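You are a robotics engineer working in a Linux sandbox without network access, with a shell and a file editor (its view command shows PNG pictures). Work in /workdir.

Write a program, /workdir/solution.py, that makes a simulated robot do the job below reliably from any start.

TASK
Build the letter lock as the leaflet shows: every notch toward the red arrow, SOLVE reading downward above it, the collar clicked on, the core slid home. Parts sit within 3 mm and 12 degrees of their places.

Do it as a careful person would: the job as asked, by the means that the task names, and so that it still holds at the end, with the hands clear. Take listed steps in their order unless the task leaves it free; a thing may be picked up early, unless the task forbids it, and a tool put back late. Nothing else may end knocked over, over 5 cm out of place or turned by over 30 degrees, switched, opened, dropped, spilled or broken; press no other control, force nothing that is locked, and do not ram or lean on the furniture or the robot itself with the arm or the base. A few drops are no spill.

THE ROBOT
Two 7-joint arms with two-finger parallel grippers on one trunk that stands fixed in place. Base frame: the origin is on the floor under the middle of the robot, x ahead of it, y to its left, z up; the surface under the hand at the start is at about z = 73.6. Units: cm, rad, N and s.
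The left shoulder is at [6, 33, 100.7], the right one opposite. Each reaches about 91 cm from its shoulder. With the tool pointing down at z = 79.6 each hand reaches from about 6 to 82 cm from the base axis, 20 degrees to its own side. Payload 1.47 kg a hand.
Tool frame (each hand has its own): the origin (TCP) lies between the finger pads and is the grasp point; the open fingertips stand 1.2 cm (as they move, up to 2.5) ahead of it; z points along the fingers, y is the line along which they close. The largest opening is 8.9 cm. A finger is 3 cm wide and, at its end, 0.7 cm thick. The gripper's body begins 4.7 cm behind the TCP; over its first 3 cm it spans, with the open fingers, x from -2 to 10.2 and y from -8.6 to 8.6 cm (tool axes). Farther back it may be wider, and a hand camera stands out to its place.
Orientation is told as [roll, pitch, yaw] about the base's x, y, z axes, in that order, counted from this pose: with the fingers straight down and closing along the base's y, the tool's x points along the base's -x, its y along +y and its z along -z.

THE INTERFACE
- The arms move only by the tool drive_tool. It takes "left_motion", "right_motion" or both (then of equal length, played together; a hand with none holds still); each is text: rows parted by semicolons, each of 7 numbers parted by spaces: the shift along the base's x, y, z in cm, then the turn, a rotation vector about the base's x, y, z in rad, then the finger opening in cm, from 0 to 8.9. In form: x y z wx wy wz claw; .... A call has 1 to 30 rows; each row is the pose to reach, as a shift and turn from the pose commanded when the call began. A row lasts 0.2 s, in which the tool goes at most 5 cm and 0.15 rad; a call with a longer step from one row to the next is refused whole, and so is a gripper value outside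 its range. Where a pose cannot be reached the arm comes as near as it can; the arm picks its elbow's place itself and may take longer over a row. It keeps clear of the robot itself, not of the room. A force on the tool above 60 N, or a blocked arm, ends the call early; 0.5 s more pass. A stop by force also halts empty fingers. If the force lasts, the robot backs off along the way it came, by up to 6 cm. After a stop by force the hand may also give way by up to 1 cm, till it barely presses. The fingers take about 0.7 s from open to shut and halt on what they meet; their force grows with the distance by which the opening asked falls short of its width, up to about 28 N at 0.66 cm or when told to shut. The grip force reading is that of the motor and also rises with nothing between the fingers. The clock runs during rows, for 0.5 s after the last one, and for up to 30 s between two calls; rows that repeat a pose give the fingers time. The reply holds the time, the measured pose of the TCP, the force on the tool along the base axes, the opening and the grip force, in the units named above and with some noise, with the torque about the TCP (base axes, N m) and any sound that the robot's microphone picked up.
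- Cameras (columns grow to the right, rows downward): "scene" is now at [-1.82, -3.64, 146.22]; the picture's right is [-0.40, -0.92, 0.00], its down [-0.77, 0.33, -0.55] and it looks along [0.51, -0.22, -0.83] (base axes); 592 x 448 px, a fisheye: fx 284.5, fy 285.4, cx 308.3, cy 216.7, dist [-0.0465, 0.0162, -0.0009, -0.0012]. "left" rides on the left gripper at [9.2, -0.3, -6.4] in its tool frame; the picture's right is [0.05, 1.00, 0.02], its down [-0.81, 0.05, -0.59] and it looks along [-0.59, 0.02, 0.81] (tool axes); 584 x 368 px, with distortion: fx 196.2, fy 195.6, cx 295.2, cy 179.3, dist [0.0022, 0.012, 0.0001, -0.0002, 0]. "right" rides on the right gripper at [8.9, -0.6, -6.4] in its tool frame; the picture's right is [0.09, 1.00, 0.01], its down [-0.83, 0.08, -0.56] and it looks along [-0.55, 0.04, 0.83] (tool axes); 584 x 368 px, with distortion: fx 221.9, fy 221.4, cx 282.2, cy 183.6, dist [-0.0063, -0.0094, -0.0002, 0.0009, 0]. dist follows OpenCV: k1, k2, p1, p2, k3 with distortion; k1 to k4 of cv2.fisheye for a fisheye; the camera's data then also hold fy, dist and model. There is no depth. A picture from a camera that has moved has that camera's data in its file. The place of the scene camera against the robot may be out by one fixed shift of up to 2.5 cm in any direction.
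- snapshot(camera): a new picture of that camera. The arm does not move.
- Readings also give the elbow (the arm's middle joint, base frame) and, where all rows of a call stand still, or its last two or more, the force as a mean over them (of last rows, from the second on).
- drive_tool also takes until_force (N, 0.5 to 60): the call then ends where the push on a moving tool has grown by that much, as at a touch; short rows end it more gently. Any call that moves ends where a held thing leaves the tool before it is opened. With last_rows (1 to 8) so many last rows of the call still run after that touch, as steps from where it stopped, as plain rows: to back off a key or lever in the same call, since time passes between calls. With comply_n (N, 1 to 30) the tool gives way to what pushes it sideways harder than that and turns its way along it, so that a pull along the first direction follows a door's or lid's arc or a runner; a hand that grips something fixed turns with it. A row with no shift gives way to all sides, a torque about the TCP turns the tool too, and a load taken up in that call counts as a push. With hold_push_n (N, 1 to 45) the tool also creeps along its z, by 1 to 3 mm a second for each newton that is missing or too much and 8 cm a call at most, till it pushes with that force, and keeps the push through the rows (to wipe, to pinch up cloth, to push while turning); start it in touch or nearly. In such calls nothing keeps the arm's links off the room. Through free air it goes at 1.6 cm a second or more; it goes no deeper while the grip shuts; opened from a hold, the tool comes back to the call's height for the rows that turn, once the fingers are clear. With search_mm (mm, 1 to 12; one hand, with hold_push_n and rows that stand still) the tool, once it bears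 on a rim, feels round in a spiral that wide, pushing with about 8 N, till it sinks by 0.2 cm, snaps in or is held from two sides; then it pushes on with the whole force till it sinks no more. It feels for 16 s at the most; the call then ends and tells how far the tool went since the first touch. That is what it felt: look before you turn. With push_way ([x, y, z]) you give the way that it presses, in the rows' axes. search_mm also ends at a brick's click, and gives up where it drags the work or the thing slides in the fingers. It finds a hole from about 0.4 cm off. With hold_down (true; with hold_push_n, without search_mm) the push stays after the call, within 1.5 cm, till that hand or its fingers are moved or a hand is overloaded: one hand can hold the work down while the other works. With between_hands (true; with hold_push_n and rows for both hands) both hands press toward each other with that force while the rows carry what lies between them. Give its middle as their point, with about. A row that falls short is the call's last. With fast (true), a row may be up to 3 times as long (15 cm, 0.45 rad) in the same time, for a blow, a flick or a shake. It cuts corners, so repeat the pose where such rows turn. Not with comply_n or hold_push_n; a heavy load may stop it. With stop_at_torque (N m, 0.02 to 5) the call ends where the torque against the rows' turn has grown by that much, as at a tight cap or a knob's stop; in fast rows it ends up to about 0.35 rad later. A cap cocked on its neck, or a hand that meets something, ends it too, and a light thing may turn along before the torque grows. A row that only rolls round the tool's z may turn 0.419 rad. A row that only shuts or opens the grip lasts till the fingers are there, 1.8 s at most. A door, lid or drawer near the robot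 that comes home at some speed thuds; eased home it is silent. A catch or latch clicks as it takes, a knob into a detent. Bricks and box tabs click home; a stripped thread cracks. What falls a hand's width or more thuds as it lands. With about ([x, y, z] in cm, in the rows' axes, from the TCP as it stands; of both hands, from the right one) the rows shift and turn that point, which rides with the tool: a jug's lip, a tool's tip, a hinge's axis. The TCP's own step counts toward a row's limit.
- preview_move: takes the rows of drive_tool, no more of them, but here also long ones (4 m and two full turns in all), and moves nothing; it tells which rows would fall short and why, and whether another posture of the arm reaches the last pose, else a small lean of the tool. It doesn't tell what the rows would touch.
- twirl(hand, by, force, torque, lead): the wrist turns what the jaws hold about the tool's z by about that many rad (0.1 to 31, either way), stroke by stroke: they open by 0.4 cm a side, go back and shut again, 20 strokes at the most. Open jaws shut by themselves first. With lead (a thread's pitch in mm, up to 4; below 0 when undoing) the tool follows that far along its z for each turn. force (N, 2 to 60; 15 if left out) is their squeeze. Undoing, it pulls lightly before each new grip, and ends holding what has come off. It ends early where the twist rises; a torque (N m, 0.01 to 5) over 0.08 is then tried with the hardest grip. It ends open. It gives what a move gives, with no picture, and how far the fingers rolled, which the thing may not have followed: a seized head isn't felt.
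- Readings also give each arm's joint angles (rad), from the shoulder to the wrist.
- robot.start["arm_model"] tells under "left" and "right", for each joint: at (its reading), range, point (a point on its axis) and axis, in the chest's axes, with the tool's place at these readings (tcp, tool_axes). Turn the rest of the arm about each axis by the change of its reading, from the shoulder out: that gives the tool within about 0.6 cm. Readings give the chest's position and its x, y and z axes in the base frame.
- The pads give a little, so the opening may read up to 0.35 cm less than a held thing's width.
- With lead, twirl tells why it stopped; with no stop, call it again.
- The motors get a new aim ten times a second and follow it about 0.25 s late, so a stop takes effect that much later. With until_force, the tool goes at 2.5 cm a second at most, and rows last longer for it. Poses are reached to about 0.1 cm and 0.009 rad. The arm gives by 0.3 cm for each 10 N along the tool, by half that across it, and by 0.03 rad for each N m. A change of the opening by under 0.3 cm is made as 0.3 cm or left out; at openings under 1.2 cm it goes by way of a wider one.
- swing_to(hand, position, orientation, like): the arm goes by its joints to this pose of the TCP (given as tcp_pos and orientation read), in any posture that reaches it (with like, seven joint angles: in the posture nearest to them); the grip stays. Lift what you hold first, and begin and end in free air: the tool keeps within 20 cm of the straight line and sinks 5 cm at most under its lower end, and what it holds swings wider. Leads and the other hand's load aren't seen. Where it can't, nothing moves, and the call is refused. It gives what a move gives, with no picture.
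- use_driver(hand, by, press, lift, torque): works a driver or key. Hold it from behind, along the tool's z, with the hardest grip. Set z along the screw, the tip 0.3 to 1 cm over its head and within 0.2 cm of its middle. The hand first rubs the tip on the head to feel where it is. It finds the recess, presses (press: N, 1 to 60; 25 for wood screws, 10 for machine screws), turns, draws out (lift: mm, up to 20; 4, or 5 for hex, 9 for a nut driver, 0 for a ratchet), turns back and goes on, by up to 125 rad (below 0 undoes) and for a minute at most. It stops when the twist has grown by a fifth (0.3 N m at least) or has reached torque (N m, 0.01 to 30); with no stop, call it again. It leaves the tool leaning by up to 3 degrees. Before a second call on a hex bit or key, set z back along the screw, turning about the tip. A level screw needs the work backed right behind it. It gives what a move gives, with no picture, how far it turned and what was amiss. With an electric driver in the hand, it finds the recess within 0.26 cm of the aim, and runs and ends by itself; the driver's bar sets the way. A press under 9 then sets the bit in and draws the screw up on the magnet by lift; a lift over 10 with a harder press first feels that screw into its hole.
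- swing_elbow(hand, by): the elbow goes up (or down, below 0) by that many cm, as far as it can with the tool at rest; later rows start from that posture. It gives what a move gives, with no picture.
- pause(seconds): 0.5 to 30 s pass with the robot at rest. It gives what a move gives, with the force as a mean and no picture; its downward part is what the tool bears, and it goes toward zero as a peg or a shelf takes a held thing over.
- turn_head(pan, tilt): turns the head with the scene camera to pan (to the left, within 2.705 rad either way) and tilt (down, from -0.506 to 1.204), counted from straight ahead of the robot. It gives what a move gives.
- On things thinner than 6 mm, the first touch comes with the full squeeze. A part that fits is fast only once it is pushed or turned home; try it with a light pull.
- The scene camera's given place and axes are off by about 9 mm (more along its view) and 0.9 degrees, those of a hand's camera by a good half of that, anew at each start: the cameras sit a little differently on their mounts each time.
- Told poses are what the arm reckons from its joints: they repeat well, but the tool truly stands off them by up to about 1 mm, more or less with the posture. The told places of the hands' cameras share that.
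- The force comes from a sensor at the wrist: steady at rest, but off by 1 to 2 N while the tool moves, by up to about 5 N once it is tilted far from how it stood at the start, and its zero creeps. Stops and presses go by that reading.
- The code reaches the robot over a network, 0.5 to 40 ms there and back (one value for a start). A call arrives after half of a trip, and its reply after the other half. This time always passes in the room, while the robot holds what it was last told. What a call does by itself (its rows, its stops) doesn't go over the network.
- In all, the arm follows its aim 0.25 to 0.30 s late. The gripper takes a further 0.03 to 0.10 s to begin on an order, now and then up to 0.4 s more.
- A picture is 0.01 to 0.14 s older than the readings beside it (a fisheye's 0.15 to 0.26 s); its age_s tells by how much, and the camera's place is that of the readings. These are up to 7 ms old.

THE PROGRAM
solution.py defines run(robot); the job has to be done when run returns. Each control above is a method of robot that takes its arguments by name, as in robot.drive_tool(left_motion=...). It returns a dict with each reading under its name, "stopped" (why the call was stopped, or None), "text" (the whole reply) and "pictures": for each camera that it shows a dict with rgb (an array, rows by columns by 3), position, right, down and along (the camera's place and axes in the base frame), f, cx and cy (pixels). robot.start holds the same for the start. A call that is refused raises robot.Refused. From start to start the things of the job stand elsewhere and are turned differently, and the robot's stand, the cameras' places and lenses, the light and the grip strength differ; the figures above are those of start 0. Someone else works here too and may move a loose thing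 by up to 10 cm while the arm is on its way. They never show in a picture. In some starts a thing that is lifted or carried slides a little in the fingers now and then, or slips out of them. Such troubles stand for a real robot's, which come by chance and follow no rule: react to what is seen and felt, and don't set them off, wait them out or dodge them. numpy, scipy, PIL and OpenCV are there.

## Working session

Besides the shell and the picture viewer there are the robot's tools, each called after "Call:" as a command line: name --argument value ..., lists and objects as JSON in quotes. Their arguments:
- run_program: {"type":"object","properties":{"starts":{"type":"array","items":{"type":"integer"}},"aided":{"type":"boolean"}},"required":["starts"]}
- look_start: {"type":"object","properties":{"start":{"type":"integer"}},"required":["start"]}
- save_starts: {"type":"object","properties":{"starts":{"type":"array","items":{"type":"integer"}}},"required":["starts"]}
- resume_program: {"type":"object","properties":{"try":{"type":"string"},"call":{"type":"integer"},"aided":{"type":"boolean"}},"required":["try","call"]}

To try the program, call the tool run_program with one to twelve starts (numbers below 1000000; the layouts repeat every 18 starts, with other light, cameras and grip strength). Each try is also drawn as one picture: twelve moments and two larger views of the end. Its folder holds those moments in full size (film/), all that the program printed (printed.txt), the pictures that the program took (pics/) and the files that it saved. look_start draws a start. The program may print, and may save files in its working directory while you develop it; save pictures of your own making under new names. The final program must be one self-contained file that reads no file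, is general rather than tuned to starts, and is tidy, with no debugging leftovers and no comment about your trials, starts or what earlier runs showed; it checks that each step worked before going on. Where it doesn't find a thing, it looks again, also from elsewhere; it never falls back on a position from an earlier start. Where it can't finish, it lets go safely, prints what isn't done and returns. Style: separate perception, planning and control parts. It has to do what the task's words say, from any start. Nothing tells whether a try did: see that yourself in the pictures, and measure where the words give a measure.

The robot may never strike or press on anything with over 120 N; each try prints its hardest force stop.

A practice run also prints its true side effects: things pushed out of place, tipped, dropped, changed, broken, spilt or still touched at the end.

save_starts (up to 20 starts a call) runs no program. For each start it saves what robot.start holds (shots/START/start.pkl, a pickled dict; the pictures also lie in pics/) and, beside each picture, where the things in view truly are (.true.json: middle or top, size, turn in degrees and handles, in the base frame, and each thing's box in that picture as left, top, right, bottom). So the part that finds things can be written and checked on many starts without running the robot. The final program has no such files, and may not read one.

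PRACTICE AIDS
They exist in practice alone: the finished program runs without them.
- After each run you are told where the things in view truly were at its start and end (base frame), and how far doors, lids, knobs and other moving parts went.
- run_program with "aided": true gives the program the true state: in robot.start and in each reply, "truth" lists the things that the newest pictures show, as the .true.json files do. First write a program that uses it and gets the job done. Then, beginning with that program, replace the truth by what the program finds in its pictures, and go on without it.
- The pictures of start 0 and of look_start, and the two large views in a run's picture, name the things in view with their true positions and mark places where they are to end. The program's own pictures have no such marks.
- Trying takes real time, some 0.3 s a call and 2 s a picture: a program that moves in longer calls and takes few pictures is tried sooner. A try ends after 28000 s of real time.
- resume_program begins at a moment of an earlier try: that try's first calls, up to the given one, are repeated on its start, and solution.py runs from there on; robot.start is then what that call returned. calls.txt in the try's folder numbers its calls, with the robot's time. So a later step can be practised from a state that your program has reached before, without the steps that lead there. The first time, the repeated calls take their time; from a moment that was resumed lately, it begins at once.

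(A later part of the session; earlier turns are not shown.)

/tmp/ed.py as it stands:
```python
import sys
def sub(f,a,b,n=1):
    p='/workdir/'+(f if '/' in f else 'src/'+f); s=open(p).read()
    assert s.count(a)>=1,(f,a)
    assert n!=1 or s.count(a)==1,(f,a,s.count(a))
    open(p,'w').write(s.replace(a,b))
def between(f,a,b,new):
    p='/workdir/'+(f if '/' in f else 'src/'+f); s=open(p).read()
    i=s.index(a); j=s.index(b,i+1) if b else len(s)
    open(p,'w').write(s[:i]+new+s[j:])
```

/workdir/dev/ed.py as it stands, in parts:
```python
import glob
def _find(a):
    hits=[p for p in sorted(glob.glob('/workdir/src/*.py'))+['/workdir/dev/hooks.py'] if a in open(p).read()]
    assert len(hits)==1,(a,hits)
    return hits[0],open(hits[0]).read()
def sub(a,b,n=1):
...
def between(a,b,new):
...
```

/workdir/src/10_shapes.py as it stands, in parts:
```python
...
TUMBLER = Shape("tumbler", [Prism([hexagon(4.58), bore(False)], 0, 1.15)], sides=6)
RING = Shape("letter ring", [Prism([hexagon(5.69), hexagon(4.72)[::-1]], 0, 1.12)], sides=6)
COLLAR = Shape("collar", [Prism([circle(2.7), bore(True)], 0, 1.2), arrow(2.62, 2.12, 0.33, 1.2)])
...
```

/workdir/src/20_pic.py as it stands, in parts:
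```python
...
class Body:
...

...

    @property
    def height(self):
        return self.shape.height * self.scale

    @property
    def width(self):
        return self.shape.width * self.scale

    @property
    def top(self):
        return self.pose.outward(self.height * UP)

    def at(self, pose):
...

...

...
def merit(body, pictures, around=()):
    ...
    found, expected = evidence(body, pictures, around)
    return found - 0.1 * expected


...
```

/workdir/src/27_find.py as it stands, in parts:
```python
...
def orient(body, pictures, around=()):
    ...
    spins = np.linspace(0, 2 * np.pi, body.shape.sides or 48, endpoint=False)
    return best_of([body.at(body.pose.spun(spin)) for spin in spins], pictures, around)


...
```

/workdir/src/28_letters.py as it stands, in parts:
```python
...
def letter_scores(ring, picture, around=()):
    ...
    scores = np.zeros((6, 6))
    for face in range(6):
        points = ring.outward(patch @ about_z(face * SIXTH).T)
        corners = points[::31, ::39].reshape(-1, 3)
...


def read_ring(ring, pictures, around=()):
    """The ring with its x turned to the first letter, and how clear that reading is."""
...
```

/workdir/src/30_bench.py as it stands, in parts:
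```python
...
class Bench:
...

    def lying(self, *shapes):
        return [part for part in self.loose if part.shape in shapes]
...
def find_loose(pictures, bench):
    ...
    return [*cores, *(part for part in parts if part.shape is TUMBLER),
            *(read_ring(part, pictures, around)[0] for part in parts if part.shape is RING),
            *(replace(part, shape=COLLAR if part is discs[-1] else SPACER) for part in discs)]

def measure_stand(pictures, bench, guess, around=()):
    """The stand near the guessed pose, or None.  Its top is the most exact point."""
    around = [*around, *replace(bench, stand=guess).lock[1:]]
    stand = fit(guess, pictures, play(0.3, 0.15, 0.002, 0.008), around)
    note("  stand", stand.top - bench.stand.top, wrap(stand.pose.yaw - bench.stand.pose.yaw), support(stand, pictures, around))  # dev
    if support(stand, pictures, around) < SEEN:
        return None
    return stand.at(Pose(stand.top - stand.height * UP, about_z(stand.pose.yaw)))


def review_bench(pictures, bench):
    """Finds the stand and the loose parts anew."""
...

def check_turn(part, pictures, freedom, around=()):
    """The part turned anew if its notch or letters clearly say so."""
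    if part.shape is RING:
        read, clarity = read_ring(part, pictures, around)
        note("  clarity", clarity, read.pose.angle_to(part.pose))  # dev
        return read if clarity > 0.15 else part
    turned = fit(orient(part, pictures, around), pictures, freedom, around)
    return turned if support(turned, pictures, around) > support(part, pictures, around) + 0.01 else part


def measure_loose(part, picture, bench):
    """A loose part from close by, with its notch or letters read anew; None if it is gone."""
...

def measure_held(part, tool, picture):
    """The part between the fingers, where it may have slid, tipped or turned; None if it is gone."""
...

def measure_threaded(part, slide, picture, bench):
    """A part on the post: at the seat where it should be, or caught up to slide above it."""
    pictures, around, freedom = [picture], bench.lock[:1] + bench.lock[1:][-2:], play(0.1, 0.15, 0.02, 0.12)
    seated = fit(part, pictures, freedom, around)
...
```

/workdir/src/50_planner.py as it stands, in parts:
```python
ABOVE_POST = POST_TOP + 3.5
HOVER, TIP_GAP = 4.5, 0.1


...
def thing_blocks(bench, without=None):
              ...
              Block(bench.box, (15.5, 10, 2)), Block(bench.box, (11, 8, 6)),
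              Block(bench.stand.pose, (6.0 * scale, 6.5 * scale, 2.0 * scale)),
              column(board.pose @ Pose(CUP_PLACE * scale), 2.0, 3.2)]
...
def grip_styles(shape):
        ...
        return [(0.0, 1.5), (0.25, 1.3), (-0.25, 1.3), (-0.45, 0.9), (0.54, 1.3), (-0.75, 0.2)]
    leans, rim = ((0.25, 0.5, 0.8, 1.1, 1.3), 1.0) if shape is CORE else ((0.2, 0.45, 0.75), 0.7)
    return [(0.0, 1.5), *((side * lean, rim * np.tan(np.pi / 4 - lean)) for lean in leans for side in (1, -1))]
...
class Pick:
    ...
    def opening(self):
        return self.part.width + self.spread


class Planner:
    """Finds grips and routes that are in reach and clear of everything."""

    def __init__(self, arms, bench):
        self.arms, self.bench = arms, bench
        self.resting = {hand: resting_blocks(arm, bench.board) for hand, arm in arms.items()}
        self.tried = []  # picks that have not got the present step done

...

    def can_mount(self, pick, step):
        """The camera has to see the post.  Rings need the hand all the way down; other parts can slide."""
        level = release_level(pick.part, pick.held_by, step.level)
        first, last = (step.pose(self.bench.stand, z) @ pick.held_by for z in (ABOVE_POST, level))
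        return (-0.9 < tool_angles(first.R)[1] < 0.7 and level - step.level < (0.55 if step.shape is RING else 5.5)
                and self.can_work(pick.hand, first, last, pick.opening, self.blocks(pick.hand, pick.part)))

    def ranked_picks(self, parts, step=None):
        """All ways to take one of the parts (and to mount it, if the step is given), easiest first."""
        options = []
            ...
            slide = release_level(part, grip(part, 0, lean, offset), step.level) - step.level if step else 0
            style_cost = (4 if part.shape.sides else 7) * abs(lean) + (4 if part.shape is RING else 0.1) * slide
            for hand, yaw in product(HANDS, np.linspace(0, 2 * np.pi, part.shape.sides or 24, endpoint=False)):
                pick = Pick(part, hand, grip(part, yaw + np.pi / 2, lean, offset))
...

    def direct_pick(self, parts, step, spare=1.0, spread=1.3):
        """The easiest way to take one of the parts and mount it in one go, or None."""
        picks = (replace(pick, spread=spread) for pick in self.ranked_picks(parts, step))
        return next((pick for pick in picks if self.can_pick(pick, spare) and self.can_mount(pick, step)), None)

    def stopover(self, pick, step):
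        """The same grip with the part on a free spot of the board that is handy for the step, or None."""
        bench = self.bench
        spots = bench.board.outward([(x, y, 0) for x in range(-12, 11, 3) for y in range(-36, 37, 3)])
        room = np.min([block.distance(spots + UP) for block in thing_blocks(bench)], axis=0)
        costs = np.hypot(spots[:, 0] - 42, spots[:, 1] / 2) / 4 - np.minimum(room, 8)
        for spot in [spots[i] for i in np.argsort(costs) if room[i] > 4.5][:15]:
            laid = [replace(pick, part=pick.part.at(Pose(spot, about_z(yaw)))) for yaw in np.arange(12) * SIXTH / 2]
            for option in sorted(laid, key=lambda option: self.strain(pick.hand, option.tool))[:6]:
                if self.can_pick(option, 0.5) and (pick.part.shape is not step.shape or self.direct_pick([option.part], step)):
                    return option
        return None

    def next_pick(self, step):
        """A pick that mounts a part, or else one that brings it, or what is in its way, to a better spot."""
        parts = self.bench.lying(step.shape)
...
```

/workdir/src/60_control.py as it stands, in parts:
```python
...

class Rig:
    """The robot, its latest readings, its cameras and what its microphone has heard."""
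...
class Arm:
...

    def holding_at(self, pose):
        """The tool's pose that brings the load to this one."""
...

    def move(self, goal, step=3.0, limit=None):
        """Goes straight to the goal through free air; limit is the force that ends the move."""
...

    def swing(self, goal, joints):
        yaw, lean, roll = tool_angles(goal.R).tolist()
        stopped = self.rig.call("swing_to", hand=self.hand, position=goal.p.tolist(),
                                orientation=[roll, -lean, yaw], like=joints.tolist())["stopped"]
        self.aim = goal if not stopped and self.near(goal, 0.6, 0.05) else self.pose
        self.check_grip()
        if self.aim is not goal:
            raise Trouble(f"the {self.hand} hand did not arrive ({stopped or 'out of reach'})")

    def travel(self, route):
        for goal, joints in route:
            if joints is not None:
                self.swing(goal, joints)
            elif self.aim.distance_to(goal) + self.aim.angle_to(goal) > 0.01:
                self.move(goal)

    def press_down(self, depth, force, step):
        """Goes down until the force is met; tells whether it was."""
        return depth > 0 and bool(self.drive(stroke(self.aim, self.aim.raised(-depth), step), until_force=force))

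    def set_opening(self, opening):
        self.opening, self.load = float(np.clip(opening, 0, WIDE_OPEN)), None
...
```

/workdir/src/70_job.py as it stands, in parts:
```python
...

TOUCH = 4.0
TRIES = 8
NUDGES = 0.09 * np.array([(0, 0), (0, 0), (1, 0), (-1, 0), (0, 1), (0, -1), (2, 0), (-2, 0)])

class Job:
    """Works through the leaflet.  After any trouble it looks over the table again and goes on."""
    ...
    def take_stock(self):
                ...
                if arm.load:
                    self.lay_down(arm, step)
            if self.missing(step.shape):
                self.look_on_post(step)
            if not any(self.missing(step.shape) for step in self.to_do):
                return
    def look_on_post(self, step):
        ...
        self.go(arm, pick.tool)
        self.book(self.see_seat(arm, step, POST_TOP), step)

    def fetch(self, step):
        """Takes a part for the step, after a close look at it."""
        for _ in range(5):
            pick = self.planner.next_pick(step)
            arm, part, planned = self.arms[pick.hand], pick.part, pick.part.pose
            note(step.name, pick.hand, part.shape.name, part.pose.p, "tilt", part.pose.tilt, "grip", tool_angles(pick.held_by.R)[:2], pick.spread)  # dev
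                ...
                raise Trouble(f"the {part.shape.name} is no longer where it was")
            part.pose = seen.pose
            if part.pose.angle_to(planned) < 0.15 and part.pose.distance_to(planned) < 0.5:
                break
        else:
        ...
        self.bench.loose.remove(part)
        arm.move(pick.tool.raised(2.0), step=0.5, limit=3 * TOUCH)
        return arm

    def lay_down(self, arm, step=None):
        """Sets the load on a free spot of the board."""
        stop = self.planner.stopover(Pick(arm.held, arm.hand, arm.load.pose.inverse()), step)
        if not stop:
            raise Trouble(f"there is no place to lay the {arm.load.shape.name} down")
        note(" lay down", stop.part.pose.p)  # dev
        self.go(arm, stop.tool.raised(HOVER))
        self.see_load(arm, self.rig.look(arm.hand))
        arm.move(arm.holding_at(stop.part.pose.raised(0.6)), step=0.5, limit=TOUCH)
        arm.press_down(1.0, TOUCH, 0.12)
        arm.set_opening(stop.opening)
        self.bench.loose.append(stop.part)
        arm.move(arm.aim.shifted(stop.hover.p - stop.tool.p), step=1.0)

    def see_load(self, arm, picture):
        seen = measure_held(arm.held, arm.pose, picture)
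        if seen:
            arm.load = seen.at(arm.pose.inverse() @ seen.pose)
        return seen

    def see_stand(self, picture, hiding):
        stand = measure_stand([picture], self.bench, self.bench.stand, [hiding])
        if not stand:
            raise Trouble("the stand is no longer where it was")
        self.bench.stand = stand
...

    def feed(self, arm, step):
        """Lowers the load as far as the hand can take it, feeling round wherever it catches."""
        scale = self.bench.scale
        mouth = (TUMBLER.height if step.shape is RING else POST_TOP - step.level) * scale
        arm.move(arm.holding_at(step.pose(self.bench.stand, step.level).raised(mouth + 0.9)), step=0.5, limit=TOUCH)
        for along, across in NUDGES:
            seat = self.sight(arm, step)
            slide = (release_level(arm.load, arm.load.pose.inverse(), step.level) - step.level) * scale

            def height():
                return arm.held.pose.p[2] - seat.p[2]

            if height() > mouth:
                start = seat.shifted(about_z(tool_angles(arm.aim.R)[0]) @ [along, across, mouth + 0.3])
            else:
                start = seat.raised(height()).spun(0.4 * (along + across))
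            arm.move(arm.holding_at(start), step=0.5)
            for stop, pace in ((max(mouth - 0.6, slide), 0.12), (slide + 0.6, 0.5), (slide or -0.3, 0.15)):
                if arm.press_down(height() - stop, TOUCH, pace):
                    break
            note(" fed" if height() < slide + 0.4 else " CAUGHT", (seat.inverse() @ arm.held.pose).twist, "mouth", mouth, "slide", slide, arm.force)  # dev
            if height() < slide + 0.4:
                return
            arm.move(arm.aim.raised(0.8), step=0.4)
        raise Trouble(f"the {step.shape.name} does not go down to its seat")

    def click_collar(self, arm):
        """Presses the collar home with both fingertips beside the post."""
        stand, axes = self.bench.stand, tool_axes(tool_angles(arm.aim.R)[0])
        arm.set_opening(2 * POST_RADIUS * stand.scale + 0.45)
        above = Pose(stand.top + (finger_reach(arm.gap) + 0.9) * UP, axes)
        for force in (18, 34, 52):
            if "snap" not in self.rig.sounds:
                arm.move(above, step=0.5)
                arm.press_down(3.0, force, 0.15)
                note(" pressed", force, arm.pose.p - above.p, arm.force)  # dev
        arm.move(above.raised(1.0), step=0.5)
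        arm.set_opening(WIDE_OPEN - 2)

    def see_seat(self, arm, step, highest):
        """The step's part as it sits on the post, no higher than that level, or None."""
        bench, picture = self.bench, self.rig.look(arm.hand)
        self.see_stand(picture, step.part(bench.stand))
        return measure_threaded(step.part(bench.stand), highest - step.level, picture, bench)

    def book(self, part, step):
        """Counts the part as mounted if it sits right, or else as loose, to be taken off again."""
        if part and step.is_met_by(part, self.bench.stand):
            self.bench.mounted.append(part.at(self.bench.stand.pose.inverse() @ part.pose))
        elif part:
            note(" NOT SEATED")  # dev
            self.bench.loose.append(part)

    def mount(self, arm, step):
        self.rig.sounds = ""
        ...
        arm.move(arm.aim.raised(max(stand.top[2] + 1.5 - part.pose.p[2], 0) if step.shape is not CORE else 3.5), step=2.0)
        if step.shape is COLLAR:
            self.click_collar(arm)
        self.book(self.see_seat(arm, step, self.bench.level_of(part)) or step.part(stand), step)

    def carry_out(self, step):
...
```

```bash
cd /workdir && python3 - <<'E'
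exec(open('/workdir/dev/ed.py').read())
sub('found - 0.1 * expected','found - 0.15 * expected')
sub('''    return best_of([body.at(body.pose.spun(spin)) for spin in spins], pictures, around)''','''    return max((body.at(body.pose.spun(spin)) for spin in spins), key=lambda turned: merit(turned, pictures, around))''')
between('def read_ring(',None,'''def read_ring(ring, pictures, around=(), margin=0.0):
    """The ring with its x turned to the first letter, and which way up it is, where the letters are clear."""
    totals = []
    for pose in (ring.pose, ring.pose @ Pose(ring.height * UP, turn([np.pi, 0, 0]))):
        scores = sum(letter_scores(ring.at(pose), picture, around) for picture in pictures)
        totals.append([np.trace(np.roll(scores, -face, axis=0)) for face in range(6)])
    note("  letters", np.array(totals).ravel())  # dev
    totals = np.array(totals) + margin * (np.arange(6) == 0)
    totals[int(ring.upside_down)] += 0.1
    way_up, face = np.unravel_index(totals.argmax(), totals.shape)
    return replace(ring, pose=ring.pose.spun(face * SIXTH), upside_down=bool(way_up))


def read_collar(collar, pictures):
    """The collar, which is upside down if its red arrow does not show."""
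    top = collar.outward(np.insert(circle(2.3), 2, COLLAR.height, axis=1))
    colours = np.array([picture.colours(top) for picture in pictures]) + 5
    redness = np.log(colours[..., 0] / colours[..., 1])
    note("  red", (redness.max(1) - np.median(redness, axis=1)).max())  # dev
    return replace(collar, upside_down=bool((redness.max(1) - np.median(redness, axis=1)).max() < 0.18))


''')
sub('read_ring(part, pictures, around)[0] for','read_ring(part, pictures, around) for')
between('def measure_stand(','def review_bench','''def measure_stand(pictures, bench, guess, around=()):
    """The stand near the guessed pose, or None.  The base tells its turn best, the post its place."""
    around = [*around, *replace(bench, stand=guess).lock[1:]]
    stand = fit(guess, pictures, play(0.3, spin=0.01), around)
    stand = stand.at(refine(replace(stand, shape=POST), pictures, play(0.15), around).pose)
    note("  stand", stand.pose.p[:2], stand.pose.p[:2] - bench.stand.pose.p[:2], wrap(stand.pose.yaw - bench.stand.pose.yaw), support(stand, pictures, around))  # dev
    return stand if support(stand, pictures, around) > SEEN else None


''')
between('def check_turn(','def measure_loose','''def check_turn(part, pictures, freedom, around=()):
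    """The part turned anew if its notch, pegs or letters clearly say so, and which way up it is."""
    if part.shape is RING:
        return read_ring(part, pictures, around, margin=0.15)
    turned = fit(orient(part, pictures, around), pictures, freedom, around)
    part = turned if merit(turned, pictures, around) > 1.03 * merit(part, pictures, around) else part
    return read_collar(part, pictures) if part.shape is COLLAR else part


''')
between('def measure_held(','def measure_threaded','''def measure_held(part, tool, picture, bench):
    """The part between the fingers, where it may have slid, tipped or turned; None if it is gone."""
    pictures, around, freedom = [picture], bench.lock_top, play(0.25, 0.2, 0.04, 0.06)
    seen = fit(part, pictures, freedom, around)
    if support(seen, pictures, around) < (SEEN if part.shape is CORE else SURE):
        pads = tool @ Pose([0, 0, 1.7])
        slips = [pads @ Pose([x, 0, z], turn([0, tip, 0])) @ pads.inverse()
                 for x, z in ((0, 0), (0.6, 0), (-0.6, 0), (0, 0.6)) for tip in np.linspace(-0.42, 0.42, 13)]
        seen = best_of([fit(part.at(slip @ part.pose), pictures, freedom, around) for slip in slips], pictures, around)
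        seen = fit(seen, pictures, freedom, around)
    seen = check_turn(seen, pictures, freedom, around)
    note("  held", (part.pose.inverse() @ seen.pose).twist, support(seen, pictures, around))  # dev
    show(picture, [seen])  # dev
    return seen if support(seen, pictures, around) > 0.7 * SEEN else None


''')
sub('bench.lock[:1] + bench.lock[1:][-2:]','bench.lock_top')
sub('''    def lying(self''','''    @property
    def lock_top(self):
        """As much of the lock as can hide the next part."""
        return [self.stand, *self.lock[1:][-2:]]

    def lying(self''')
# planner
sub('(6.0 * scale, 6.5 * scale, 2.0 * scale)','scale * np.array([6.15, 6.65, BASE_TOP])')
sub('((0.2, 0.45, 0.75), 0.7)','((0.2, 0.54, 0.75), 0.7)')
sub('HOVER, TIP_GAP = 4.5, 0.1','HOVER, TIP_GAP = 4.5, 0.1\nTOPPLING_LEAN = -1.41')
between('''    @property
    def hover(self):''','''    @property
    def opening''','''    @property
    def hover(self):
        if self.part.shape is CORE:
            return self.tool @ Pose(-HOVER * UP)
        return self.tool.shifted(HOVER * (self.part.pose.R[:, 2] if self.part.pose.tilt < 1 else UP))

    @property
    def turns_over(self):
        """Whether the part needs turning over, and this grip can tip it past its edge."""
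        return self.part.upside_down and tool_angles(self.held_by.R)[1] > 0.45

''')
between('    def can_mount(','    def ranked_picks','''    def can_mount(self, pick, step):
        """The camera has to see the post, and a ring's letters.  Only rings cannot slide down by themselves."""
        level = release_level(pick.part, pick.held_by, step.level)
        first, last = (step.pose(self.bench.stand, z) @ pick.held_by for z in (ABOVE_POST, level))
        least_lean, most_slide = (-0.35, 0.55) if step.shape is RING else (-0.9, 5.5)
        return (not pick.part.upside_down and least_lean < tool_angles(first.R)[1] < 0.7 and level - step.level < most_slide
                and self.can_work(pick.hand, first, last, pick.opening, self.blocks(pick.hand, pick.part)))

''')
between('    def direct_pick(','    def next_pick','''    def direct_pick(self, parts, step, spare=1.0, spread=1.3):
        """The easiest way to take one of the parts and mount it, or turn it over, in one go; or None."""
        picks = (replace(pick, spread=spread) for pick in self.ranked_picks(parts, step))
        return next((pick for pick in picks if self.can_pick(pick, spare) and (pick.turns_over or self.can_mount(pick, step))), None)

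    def stopover(self, pick, step=None):
        """The same grip with the part on a free spot of the board that is handy for the step, or None."""
        bench = self.bench
        spots = bench.board.outward([(x, y, 0) for x in range(-12, 11, 3) for y in range(-36, 37, 3)])
        room = np.min([block.distance(spots + UP) for block in thing_blocks(bench)], axis=0)
        costs = np.hypot(spots[:, 0] - 42, spots[:, 1] / 2) / 4 - np.minimum(room, 8)
        wanted_next = step and pick.part.shape is step.shape and not pick.turns_over
        for spot in [spots[i] for i in np.argsort(costs) if room[i] > 4.5][:15 if wanted_next else 60]:
            laid = [pick.set_down(Pose(spot, about_z(yaw))) for yaw in np.arange(12) * SIXTH / 2]
            for option in sorted(laid, key=lambda option: self.strain(pick.hand, option.tool))[:6 if wanted_next else 12]:
                if self.can_pick(option, 0.5) and (not wanted_next or self.direct_pick([option.part], step)):
                    return option
        return None

''')
sub('''        return self.part.width + self.spread
''','''        return self.part.width + self.spread

    def set_down(self, place):
        """The same grip with the part at this place, or on its edge and about to topple onto it."""
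        if self.turns_over:
            axes = tool_axes(0.0, TOPPLING_LEAN) @ self.held_by.R.T
            rim = self.part.at(Pose(R=axes)).outward(self.part.shape.points)
            place = place @ Pose([self.part.width / 2, 0, -rim[:, 2].min()], axes)
        return replace(self, part=self.part.at(place))
''')
sub('''            style_cost = (4 if part.shape.sides else 7) * abs(lean) + (4 if part.shape is RING else 0.1) * slide
''','''            style_cost = (4 if part.shape.sides else 7) * abs(lean) + (4 if part.shape is RING else 0.1) * slide + 3 * part.upside_down
''')
# control
between('    def swing(','    def press_down','''    def swing(self, goal, joints):
        """Goes to the goal by the joints; by rows along the same way, if the robot refuses."""
        yaw, lean, roll = tool_angles(goal.R).tolist()
        try:
            stopped = self.rig.call("swing_to", hand=self.hand, position=goal.p.tolist(),
                                    orientation=[roll, -lean, yaw], like=joints.tolist())["stopped"]
            self.aim = goal
        except Trouble:
            note("REFUSED", self.aim.p, tool_angles(self.aim.R), goal.p, tool_angles(goal.R), self.joints, joints)  # dev
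            postures = np.linspace(self.joints, joints, int(np.abs(joints - self.joints).sum() / 0.05) + 2)
            stopped = self.drive([*(self.chain.forward(posture)[0] for posture in postures[1:]), goal], until_force=BUMP)
        self.check_arrival(goal, stopped)

    def travel(self, route):
        for goal, joints in route:
            if joints is not None:
                self.swing(goal, joints)
            elif self.aim.distance_to(goal) + self.aim.angle_to(goal) > 0.01:
                self.move(goal)

''')
between('    def move(','    def swing(','''    def check_arrival(self, goal, stopped):
        arrived = self.near(goal, 0.6, 0.05)
        if not arrived:
            self.aim = self.pose
        self.check_grip()
        if not arrived:
            raise Trouble(f"the {self.hand} hand did not arrive ({stopped or 'out of reach'})")

    def move(self, goal, step=3.0, limit=None):
        """Goes straight to the goal through free air; limit is the force that ends the move."""
        self.check_arrival(goal, self.drive(stroke(self.aim, goal, step), **({"until_force": limit} if limit else {})))

''')
sub('''class Rig:''','''TOUCH, BUMP = 4.0, 12.0


class Rig:''')
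# job
between('TOUCH = 4.0\nTRIES','class Job','''TRIES = 14
SHIFTS = 0.1 * np.array([(-1, 0, 0), (1, 0, 0), (0, 1, 0), (0, -1, 0), (-2, 0, 0), (2, 0, 0), (0, 2, 0), (0, -2, 0)])
SPINS = 0.04 * np.array([0, 1, -1, 0, 2, -2])


''')
sub('limit=3 * TOUCH','limit=BUMP')
sub('''        for _ in range(5):
            pick = self''','''        for _ in range(8):
            pick = self''')
sub('''            if part.pose.angle_to(planned) < 0.15 and part.pose.distance_to(planned) < 0.5:
''','''            if (seen.pose.angle_to(planned.pose) < 0.15 and seen.pose.distance_to(planned.pose) < 0.5
                    and seen.upside_down == planned.upside_down and self.planner.can_pick(pick, 0.0)):
''')
sub('self.arms[pick.hand], pick.part, pick.part.pose','self.arms[pick.hand], pick.part, replace(pick.part)')
sub('            part.pose = seen.pose\n','            part.pose, part.upside_down = seen.pose, seen.upside_down\n')
between('    def lay_down(','    def see_stand','''    def lay_down(self, arm, step=None):
        """Sets the load on a free spot of the board; one that topples over has to be found anew."""
        stop = self.planner.stopover(arm.grip, step) or self.planner.stopover(arm.grip)
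        if not stop:
            raise Trouble(f"there is no place to lay the {arm.load.shape.name} down")
        note(" lay down", stop.part.pose.p, "FLIP" * stop.turns_over, tool_angles(stop.tool.R))  # dev
        self.go(arm, stop.tool.raised(HOVER))
        self.see_load(arm, self.rig.look(arm.hand))
        if not stop.turns_over:
            stop = arm.grip.set_down(Pose(stop.part.pose.p, about_z(arm.held.pose.yaw)))
        arm.move(stop.tool.raised(1.5), step=0.5, limit=BUMP)
        arm.press_down(2.5, TOUCH, 0.15)
        arm.set_opening(WIDE_OPEN if stop.turns_over else stop.opening)
        if not stop.turns_over:
            self.bench.loose.append(stop.part)
        arm.move(arm.aim.shifted(stop.hover.p - stop.tool.p), step=0.7)

    def see_load(self, arm, picture):
        seen = measure_held(arm.held, arm.pose, picture, self.bench)
        if seen:
            arm.load = seen.at(arm.pose.inverse() @ seen.pose)
        return seen

''')
sub('Pick(arm.held, arm.hand, arm.load.pose.inverse())','arm.grip')
sub('''    def holding_at(''','''    @property
    def grip(self):
        return Pick(self.held, self.hand, self.load.pose.inverse())

    def holding_at(''')
between('    def feed(','    def click_collar','''    def feed(self, arm, step):
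        """Lowers the load as far as the hand can take it.

        Where it catches, the next attempt follows the push of the bevel, or else feels round.
        """
        scale, shifts, spins = self.bench.scale, cycle(SHIFTS), cycle(SPINS)
        mouth = (TUMBLER.height if step.shape is RING else POST_TOP - step.level) * scale
        arm.move(arm.holding_at(step.pose(self.bench.stand, step.level).raised(mouth + 0.9)), step=0.5, limit=TOUCH)
        middle, shift, spin = np.zeros(3), np.zeros(3), 0.0
        for _ in range(TRIES):
            seat = self.sight(arm, step).shifted(middle + shift).spun(spin)
            slide = (release_level(arm.load, arm.grip.held_by, step.level) - step.level) * scale

            def height():
                return arm.held.pose.p[2] - seat.p[2]

            arm.move(arm.holding_at(seat.raised(min(height(), mouth + 0.4))), step=0.5)
            for stop, force, pace in ((max(mouth - 0.6, slide), TOUCH, 0.12), (slide + 0.6, 1.5 * TOUCH, 0.4),
                                      (slide or -0.3, 1.5 * TOUCH, 0.15)):
                if arm.press_down(height() - stop, force, pace):
                    break
            note(" fed" if height() < slide + 0.4 else " CAUGHT", arm.held.pose.p - seat.p, "m", mouth, "s", slide, (middle + shift)[:2], spin, arm.force)  # dev
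            if height() < slide + 0.4:
                return
            pushed = (arm.held.pose.p - seat.p) * [1, 1, 0]
            if np.linalg.norm(pushed) > 0.06:
                middle, shift = np.clip(middle + shift + pushed, -0.3, 0.3), np.zeros(3)
            elif height() > mouth - 0.25:
                shift = about_z(tool_angles(arm.aim.R)[0]) @ next(shifts)
            if height() < mouth - 0.25 or step.shape is RING:
                spin = next(spins) / (2 if step.shape is RING else 1)
            arm.move(arm.aim.raised(0.8), step=0.4)
        raise Trouble(f"the {step.shape.name} does not go down to its seat")

''')
between('    def click_collar','    def mount(','''    def click_collar(self, arm):
        """Presses the collar home with both fingertips beside the post."""
        stand, axes = self.bench.stand, tool_axes(tool_angles(arm.aim.R)[0])
        arm.set_opening(2 * POST_RADIUS * stand.scale + 0.45)
        above = Pose(stand.top + (finger_reach(arm.gap) + 0.9) * UP, axes)
        for force in (18, 34, 52, 52):
            if "snap" not in self.rig.sounds:
                arm.move(above, step=0.5)
                arm.press_down(3.0, force, 0.15)
                note(" pressed", force, arm.pose.p - above.p, arm.force)  # dev
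        arm.move(above.raised(1.0), step=0.5)
        if "snap" not in self.rig.sounds:
            print("collar: pressed down hard, but no click was heard")

    def check_seat(self, arm, step, highest, presumed=None):
        """Counts the part on the post as mounted if it sits right, or else as loose, to be taken off again."""
        bench, picture = self.bench, self.rig.look(arm.hand)
        self.see_stand(picture, step.part(bench.stand))
        part = measure_threaded(step.part(bench.stand), highest - step.level, picture, bench) or presumed
        if part and step.is_met_by(part, bench.stand):
            if step.shape is COLLAR:
                self.click_collar(arm)
            bench.mounted.append(part.at(bench.stand.pose.inverse() @ part.pose))
        elif part:
            note(" NOT SEATED")  # dev
            bench.loose.append(part)

''')
sub('''        if step.shape is COLLAR:
            self.click_collar(arm)
        self.book(self.see_seat(arm, step, self.bench.level_of(part)) or step.part(stand), step)
''','''        self.check_seat(arm, step, self.bench.level_of(part), presumed=step.part(stand))
''')
sub('self.book(self.see_seat(arm, step, POST_TOP), step)','self.check_seat(arm, step, POST_TOP)')
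sub('''                    else:
                        self.lay_down(arm, step)
            except Trouble as trouble:
''','''                    else:
                        sure = not arm.grip.turns_over
                        self.lay_down(arm, step)
            except Trouble as trouble:
''')
E
cat dev/plan_test.py dev/par.sh
```

```text
exec(open('/workdir/dev/surv.py').read())
class FA:
    def __init__(s,start,h,b):
        s.hand=h; s.load=None; s.chain=Kinematics(start,h); s.aim,s.joints=rest_leg(s,b); s.pose=s.aim; s.gap=7
    def go(s,route):
        for g,q in route:
            s.joints=q if q is not None else s.chain.track(stroke(s.aim,g),s.joints)[-1]; s.pose=s.aim=g
def setup(s):
    P,b,st=calibrated(s); F,L,B=found(s,b.scale); T=truth(s)
    for i,x in enumerate(F):
        if x.shape is RING:
            t=min(T,key=lambda t:np.linalg.norm(t['centre']-x.pose.p)); F[i]=x.at(x.pose.spun(np.radians(t['yaw']-90)-x.pose.yaw))
    D=sorted([x for x in F if x.shape in(SPACER,COLLAR)],key=lambda x:greyness(x,P,b))
    for x in D: x.shape=COLLAR if x is D[-1] else SPACER
    bench=Bench(b,st,L,B,F); start=load(f'/workdir/shots/{s}/start.pkl'); arms={h:FA(start,h,b) for h in HANDS}
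    return bench,arms,Planner(arms,bench)
def simulate(bench,arms,pl):
    out=[]; st=bench.stand
    def go(a,goal):
        o=arms[OTHER[a.hand]]; r=rest_leg(o,bench.board)[0]
        if o.aim.distance_to(r)>4: o.go(pl.route(o.hand,r))
        a.go(pl.route(a.hand,goal))
    for step in leaflet_steps():
        for k in range(4):
            try:
                pk=pl.next_pick(step); a=arms[pk.hand]; o='%s%d'%(pk.hand[0],round(10*tool_angles(pk.held_by.R)[1]))+{1.3:'',1.0:"'",.6:'"'}[pk.spread]; a.gap=pk.opening
                go(a,pk.hover); a.go([(pk.tool,None),(pk.tool.raised(2),None)]); bench.loose.remove(pk.part); a.load=pk.part.at(pk.held_by.inverse()); a.gap=pk.part.width
                if pk.part.shape is step.shape and pl.can_mount(pk,step):
                    go(a,step.pose(st,ABOVE_POST)@pk.held_by); a.load=None; out.append(o); break
                sp=pl.stopover(pk,step); go(a,sp.tool.raised(HOVER)); a.load=None; bench.loose.append(sp.part); out.append(o+'(%s->%s)'%(pk.part.shape.name,sp.part.pose.p[:2].round()))
            except Trouble as e:
                out.append('!!%s %s %s'%(step.name,e,[x.pose.p.round() for x in bench.lying(step.shape)]))
                for a in arms.values(): a.load=None
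                if 'reached' in str(e): bench.loose.remove(bench.lying(step.shape)[0])
                break
        bench.mounted.append(step.part(st).at(st.pose.inverse()@step.pose(st,step.level)))
    return out
if sys.argv[0].endswith('plan_test.py'):
  for s in map(int,sys.argv[1:]):
    t0=time.time(); print(s,*simulate(*setup(s)),'%.0fs'%(time.time()-t0))
#!/bin/bash
export OMP_NUM_THREADS=1 OPENBLAS_NUM_THREADS=1
python3 $1 0 1 2 3 4 5 6 7 8 > /tmp/o1 2>&1 &
python3 $1 9 10 11 12 13 14 15 16 17 > /tmp/o2 2>&1
wait; cat /tmp/o1 /tmp/o2
```

```bash
cd /workdir && python3 - <<'E'
exec(open('/workdir/dev/ed.py').read())
between('''        self.go(arm, stop.tool.raised(HOVER))''','    def see_load','''        self.go(arm, stop.tool.raised(HOVER))
        topples = stop.turns_over
        if not topples and self.see_load(arm, self.rig.look(arm.hand)):
            stop = replace(arm.grip, part=arm.held.at(Pose(stop.part.pose.p, about_z(arm.held.pose.yaw))))
        arm.move(stop.tool.raised(1.5), step=0.5, limit=BUMP)
        arm.press_down(2.5, TOUCH, 0.15)
        arm.set_opening(WIDE_OPEN if topples else stop.opening)
        if not topples:
            self.bench.loose.append(stop.part)
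        arm.move(arm.aim.shifted(stop.hover.p - stop.tool.p), step=0.7)

''')
s=open('dev/plan_test.py').read()
s=s.replace("bench.loose.append(sp.part);","bench.loose.append(sp.part if not sp.turns_over else Body(sp.part.shape,Pose([*(sp.part.pose.p-3*heading(tool_angles(sp.tool.R)[0]))[:2],bench.board.pose.p[2]],about_z(1.0)),bench.scale)); o+='FLIP%d'%(10*tool_angles(sp.tool.R)[0]) if sp.turns_over else '';")
s=s.replace("    bench=Bench(","""    if os.environ.get('FLIP'):
        for x in [D[-1],*[x for x in F if x.shape is RING][:2]]: x.upside_down=True
    bench=Bench(""").replace("range(4):\n            try","range(6):\n            try")
open('dev/plan_test.py','w').write(s)
E
dev/par.sh dev/plan_test.py
```

```text
0 r0 r0 r5 r0 r0 r5 r0 r0 r0 r0 l0 r0 l0 l-2 r0 r0 r0 9s
1 l0 l0 r5 l0 l0 r5 l0 l0 l0 l0 l0 r0 l0 l2 r0 r0 l0 10s
2 l0 l0 r5 r0 l0 r5 r0 l0 r0 l0 l0 r0 l2 l0 r0 r2 r0 11s
3 r0 l0 r5 r0 r0 r5 l0 l0 r0 l0 l0 r0 r2 l2 l0 l0 r0 11s
4 l0 l0 r5 l0 l0 r5 l0 l0 r0 l0 l0 r0 r2 l0 r0 l0 l0 11s
5 r0 r0 r5 r0 r0 r5 r0 r0 r0 r0 r0 r0 r0 l-2 r-2 r0 r0 9s
6 l0 l0 r5 l0 l0 r5 l0 l0 r0 l0 r0 r0 l2 l0 r0 r0 l0 10s
7 r0 r0 r5 r0 r0 r5 r0 r0 r0 r0 r0 r0 l-2 r0 r0 r0 r0 8s
8 r0 r0 r5 r0 l-3 r5 r0 r-4 r-3 l-2 r-5 r-2 l-2 l-5(tumbler->[46.  3.]) r0 r-2 r0 r0 12s
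9 l0 l0 r5 l0 l0 r5 r0 l0 r0 l0 l0 r0 l-5 l0 r0 r2 r0 10s
10 l0 l0 r5 l0 l0 r5 l0 l0 r0 l0 l0 r0 l0 l0 r0 r-2 l0 10s
11 l0 l0 r5 l0 l0 l5 l0 l0 r0 r0 l0 r0 r0 l2 r0 l0 l0 10s
12 r0 r0 r5 r0 r0 r5 r0 r0 r0 l0 l0 r0 l0 r0 r0 r0 r0 9s
13 l0 l0 l5 l0 l0 l5 l0 l0 r0 l0 l0 r-2 r0 l0 l0 l0 l0 9s
14 l0 l0 r5 l0 l0 r5 r0 r0 r0 l0 l0 r0 l-8 l-3 r0 l0 r0 10s
15 r0 r0 r5 l0 l0 r5 r0 l0 r0 l0 l0 r0 r0 l0 r0 r0 l-13(core->[40.  5.]) r0 11s
16 l0 l0 r5 r0 l0 r5 r0 l0 r0 l0 l0 r0 l-2 l-5 r0 l0 r0 10s
17 r0 l-3 r5 r0 l-3 r5 r0 l0 r0 r0 l-3 r0 l0 l0 r-2 r0 r0 10s
```

```bash
cd /workdir && FLIP=1 dev/par.sh dev/plan_test.py | sed 's/letter ring/R/g; s/ [lr]0//g; s/collar/C/g; s/  */ /g; s/\.//g'
```

```text
0 r5 r5 r5FLIP26(R->[40 1]) l-2 r5FLIP26(R->[40 1]) r5FLIP26(C->[40 1]) 12s
1 r5 l5 r5FLIP26(R->[40 -8]) l2 r5FLIP26(R->[40 -8]) r5FLIP26(C->[34 -5]) 12s
2 l5 r5 r5FLIP-10(R->[ 42 -16]) l2 r5FLIP-10(R->[ 42 -16]) l5FLIP31(C->[ 38 -13]) 12s
3 r5 r5 r5FLIP26(R->[48 20]) r2 l2 r5FLIP-10(R->[ 43 -21]) r5FLIP-26(C->[34 23]) 19s
4 r5 r5 r5FLIP20(R->[46 2]) r2 r5FLIP20(R->[46 2]) l5FLIP31(C->[ 37 -20]) 13s
5 r5 r5 r5FLIP26(R->[39 -1]) l-2 r5FLIP26(R->[39 -1]) r5FLIP26(C->[39 -1]) 12s
6 r5 l5 r5FLIP-5(R->[ 44 -21]) l2 r5FLIP-10(R->[ 43 -13]) r5FLIP-5(C->[ 45 -26]) 13s
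7 r5 r5 r5FLIP26(R->[39 2]) l-2 r5FLIP26(R->[39 2]) r5FLIP26(C->[39 2]) 13s
8 r5 l-3 r5FLIP26(R->[43 4]) r5 r-4 r-3 l-2 r-5 r-2 l-2 l-5(tumbler->[46 3]) r5FLIP26(R->[43 4]) r5FLIP26(C->[44 4]) 15s
9 r5 r5 r5FLIP26(R->[44 13]) l-5 r5FLIP26(R->[44 13]) r2(C->[47 11]) l5FLIP31(C->[ 40 -18]) 19s
10 r5 r5 r5FLIP20(R->[ 41 -13]) r5FLIP20(R->[ 41 -13]) r5FLIP31(C->[38 16]) 12s
11 r5 l5 r5FLIP-10(R->[ 40 -13]) l2 r5FLIP-10(R->[ 45 -10]) l5FLIP31(C->[41 -7]) 14s
12 r5 r5 r5FLIP26(R->[38 2]) r5FLIP26(R->[38 2]) r5FLIP26(C->[38 2]) 14s
13 l5 l5 r5FLIP-15(R->[45 -9]) r5FLIP-15(R->[45 -9]) l5FLIP-26(C->[39 -2]) 13s
14 r5 r5 r5FLIP31(R->[43 13]) l-8 l-3 r5FLIP31(R->[43 13]) l5FLIP31(C->[ 37 -19]) 12s
15 r5 r5 r5FLIP31(R->[37 5]) r5FLIP31(R->[37 5]) r5FLIP26(C->[37 6]) l-13(core->[40 5]) 15s
16 r5 r5 r5FLIP-10(R->[ 42 -17]) l-2 l-5 r5FLIP-10(R->[ 42 -17]) l5FLIP31(C->[ 38 -14]) 14s
17 l-3 r5 l-3 r5 l-3 r5FLIP26(R->[39 1]) r5FLIP26(R->[39 1]) r5FLIP26(C->[39 1]) 14s
```

```bash
cd /workdir && cat > dev/exp_flip.py <<'E'
# experiment: turn a ring and the collar upside down first, and let go of parts on the way now and then
_carry=Job.carry_out; _check=check_turn; RNG=np.random.default_rng(); DEV["drop"]=0.0
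def carry(self,step):
    global check_turn
    if self.bench is None:
        self.take_stock()
        check_turn=lambda part,*a: replace(_check(part,*a),upside_down=True)
        for st in (self.steps[8],self.steps[15])[:FLIPS]:
            try:
                for p in self.bench.lying(st.shape): p.upside_down=True
                arm=self.fetch(st); self.lay_down(arm,st); self.rig.look(arm.hand)
            except Trouble as e: note("TROUBLE exp",e)
        check_turn=_check
        self.planner.tried.clear(); self.take_stock(); checkpoint(self)
    DEV["drop"]=DROP if step.shape is not CORE else 2*DROP
    return _carry(self,step)
Job.carry_out=carry
_swing=Arm.swing
def swing(self,goal,joints):
    if self.load and RNG.random()<DEV["drop"]:
        DEV["drop"]=0
        Q=np.linspace(self.joints,joints,int(np.abs(joints-self.joints).sum()/0.06)+5); path=[self.chain.forward(q)[0] for q in Q[1:]]
        k=RNG.integers(0,len(path)-2)
        if k: self.drive(path[:k])
        note("TROUBLE-DROP",self.load.shape.name,self.aim.p)
        self.opening=min(self.gap+1.0,8.9); self.drive(path[k:k+3])
    _swing(self,goal,joints)
Arm.swing=swing
FLIPS,DROP=2,0.4
E
EXP=dev/exp_flip.py python3 dev/build.py dev && mkdir -p bak/016 && cp src/* bak/016/
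```

```text
(no output)
```

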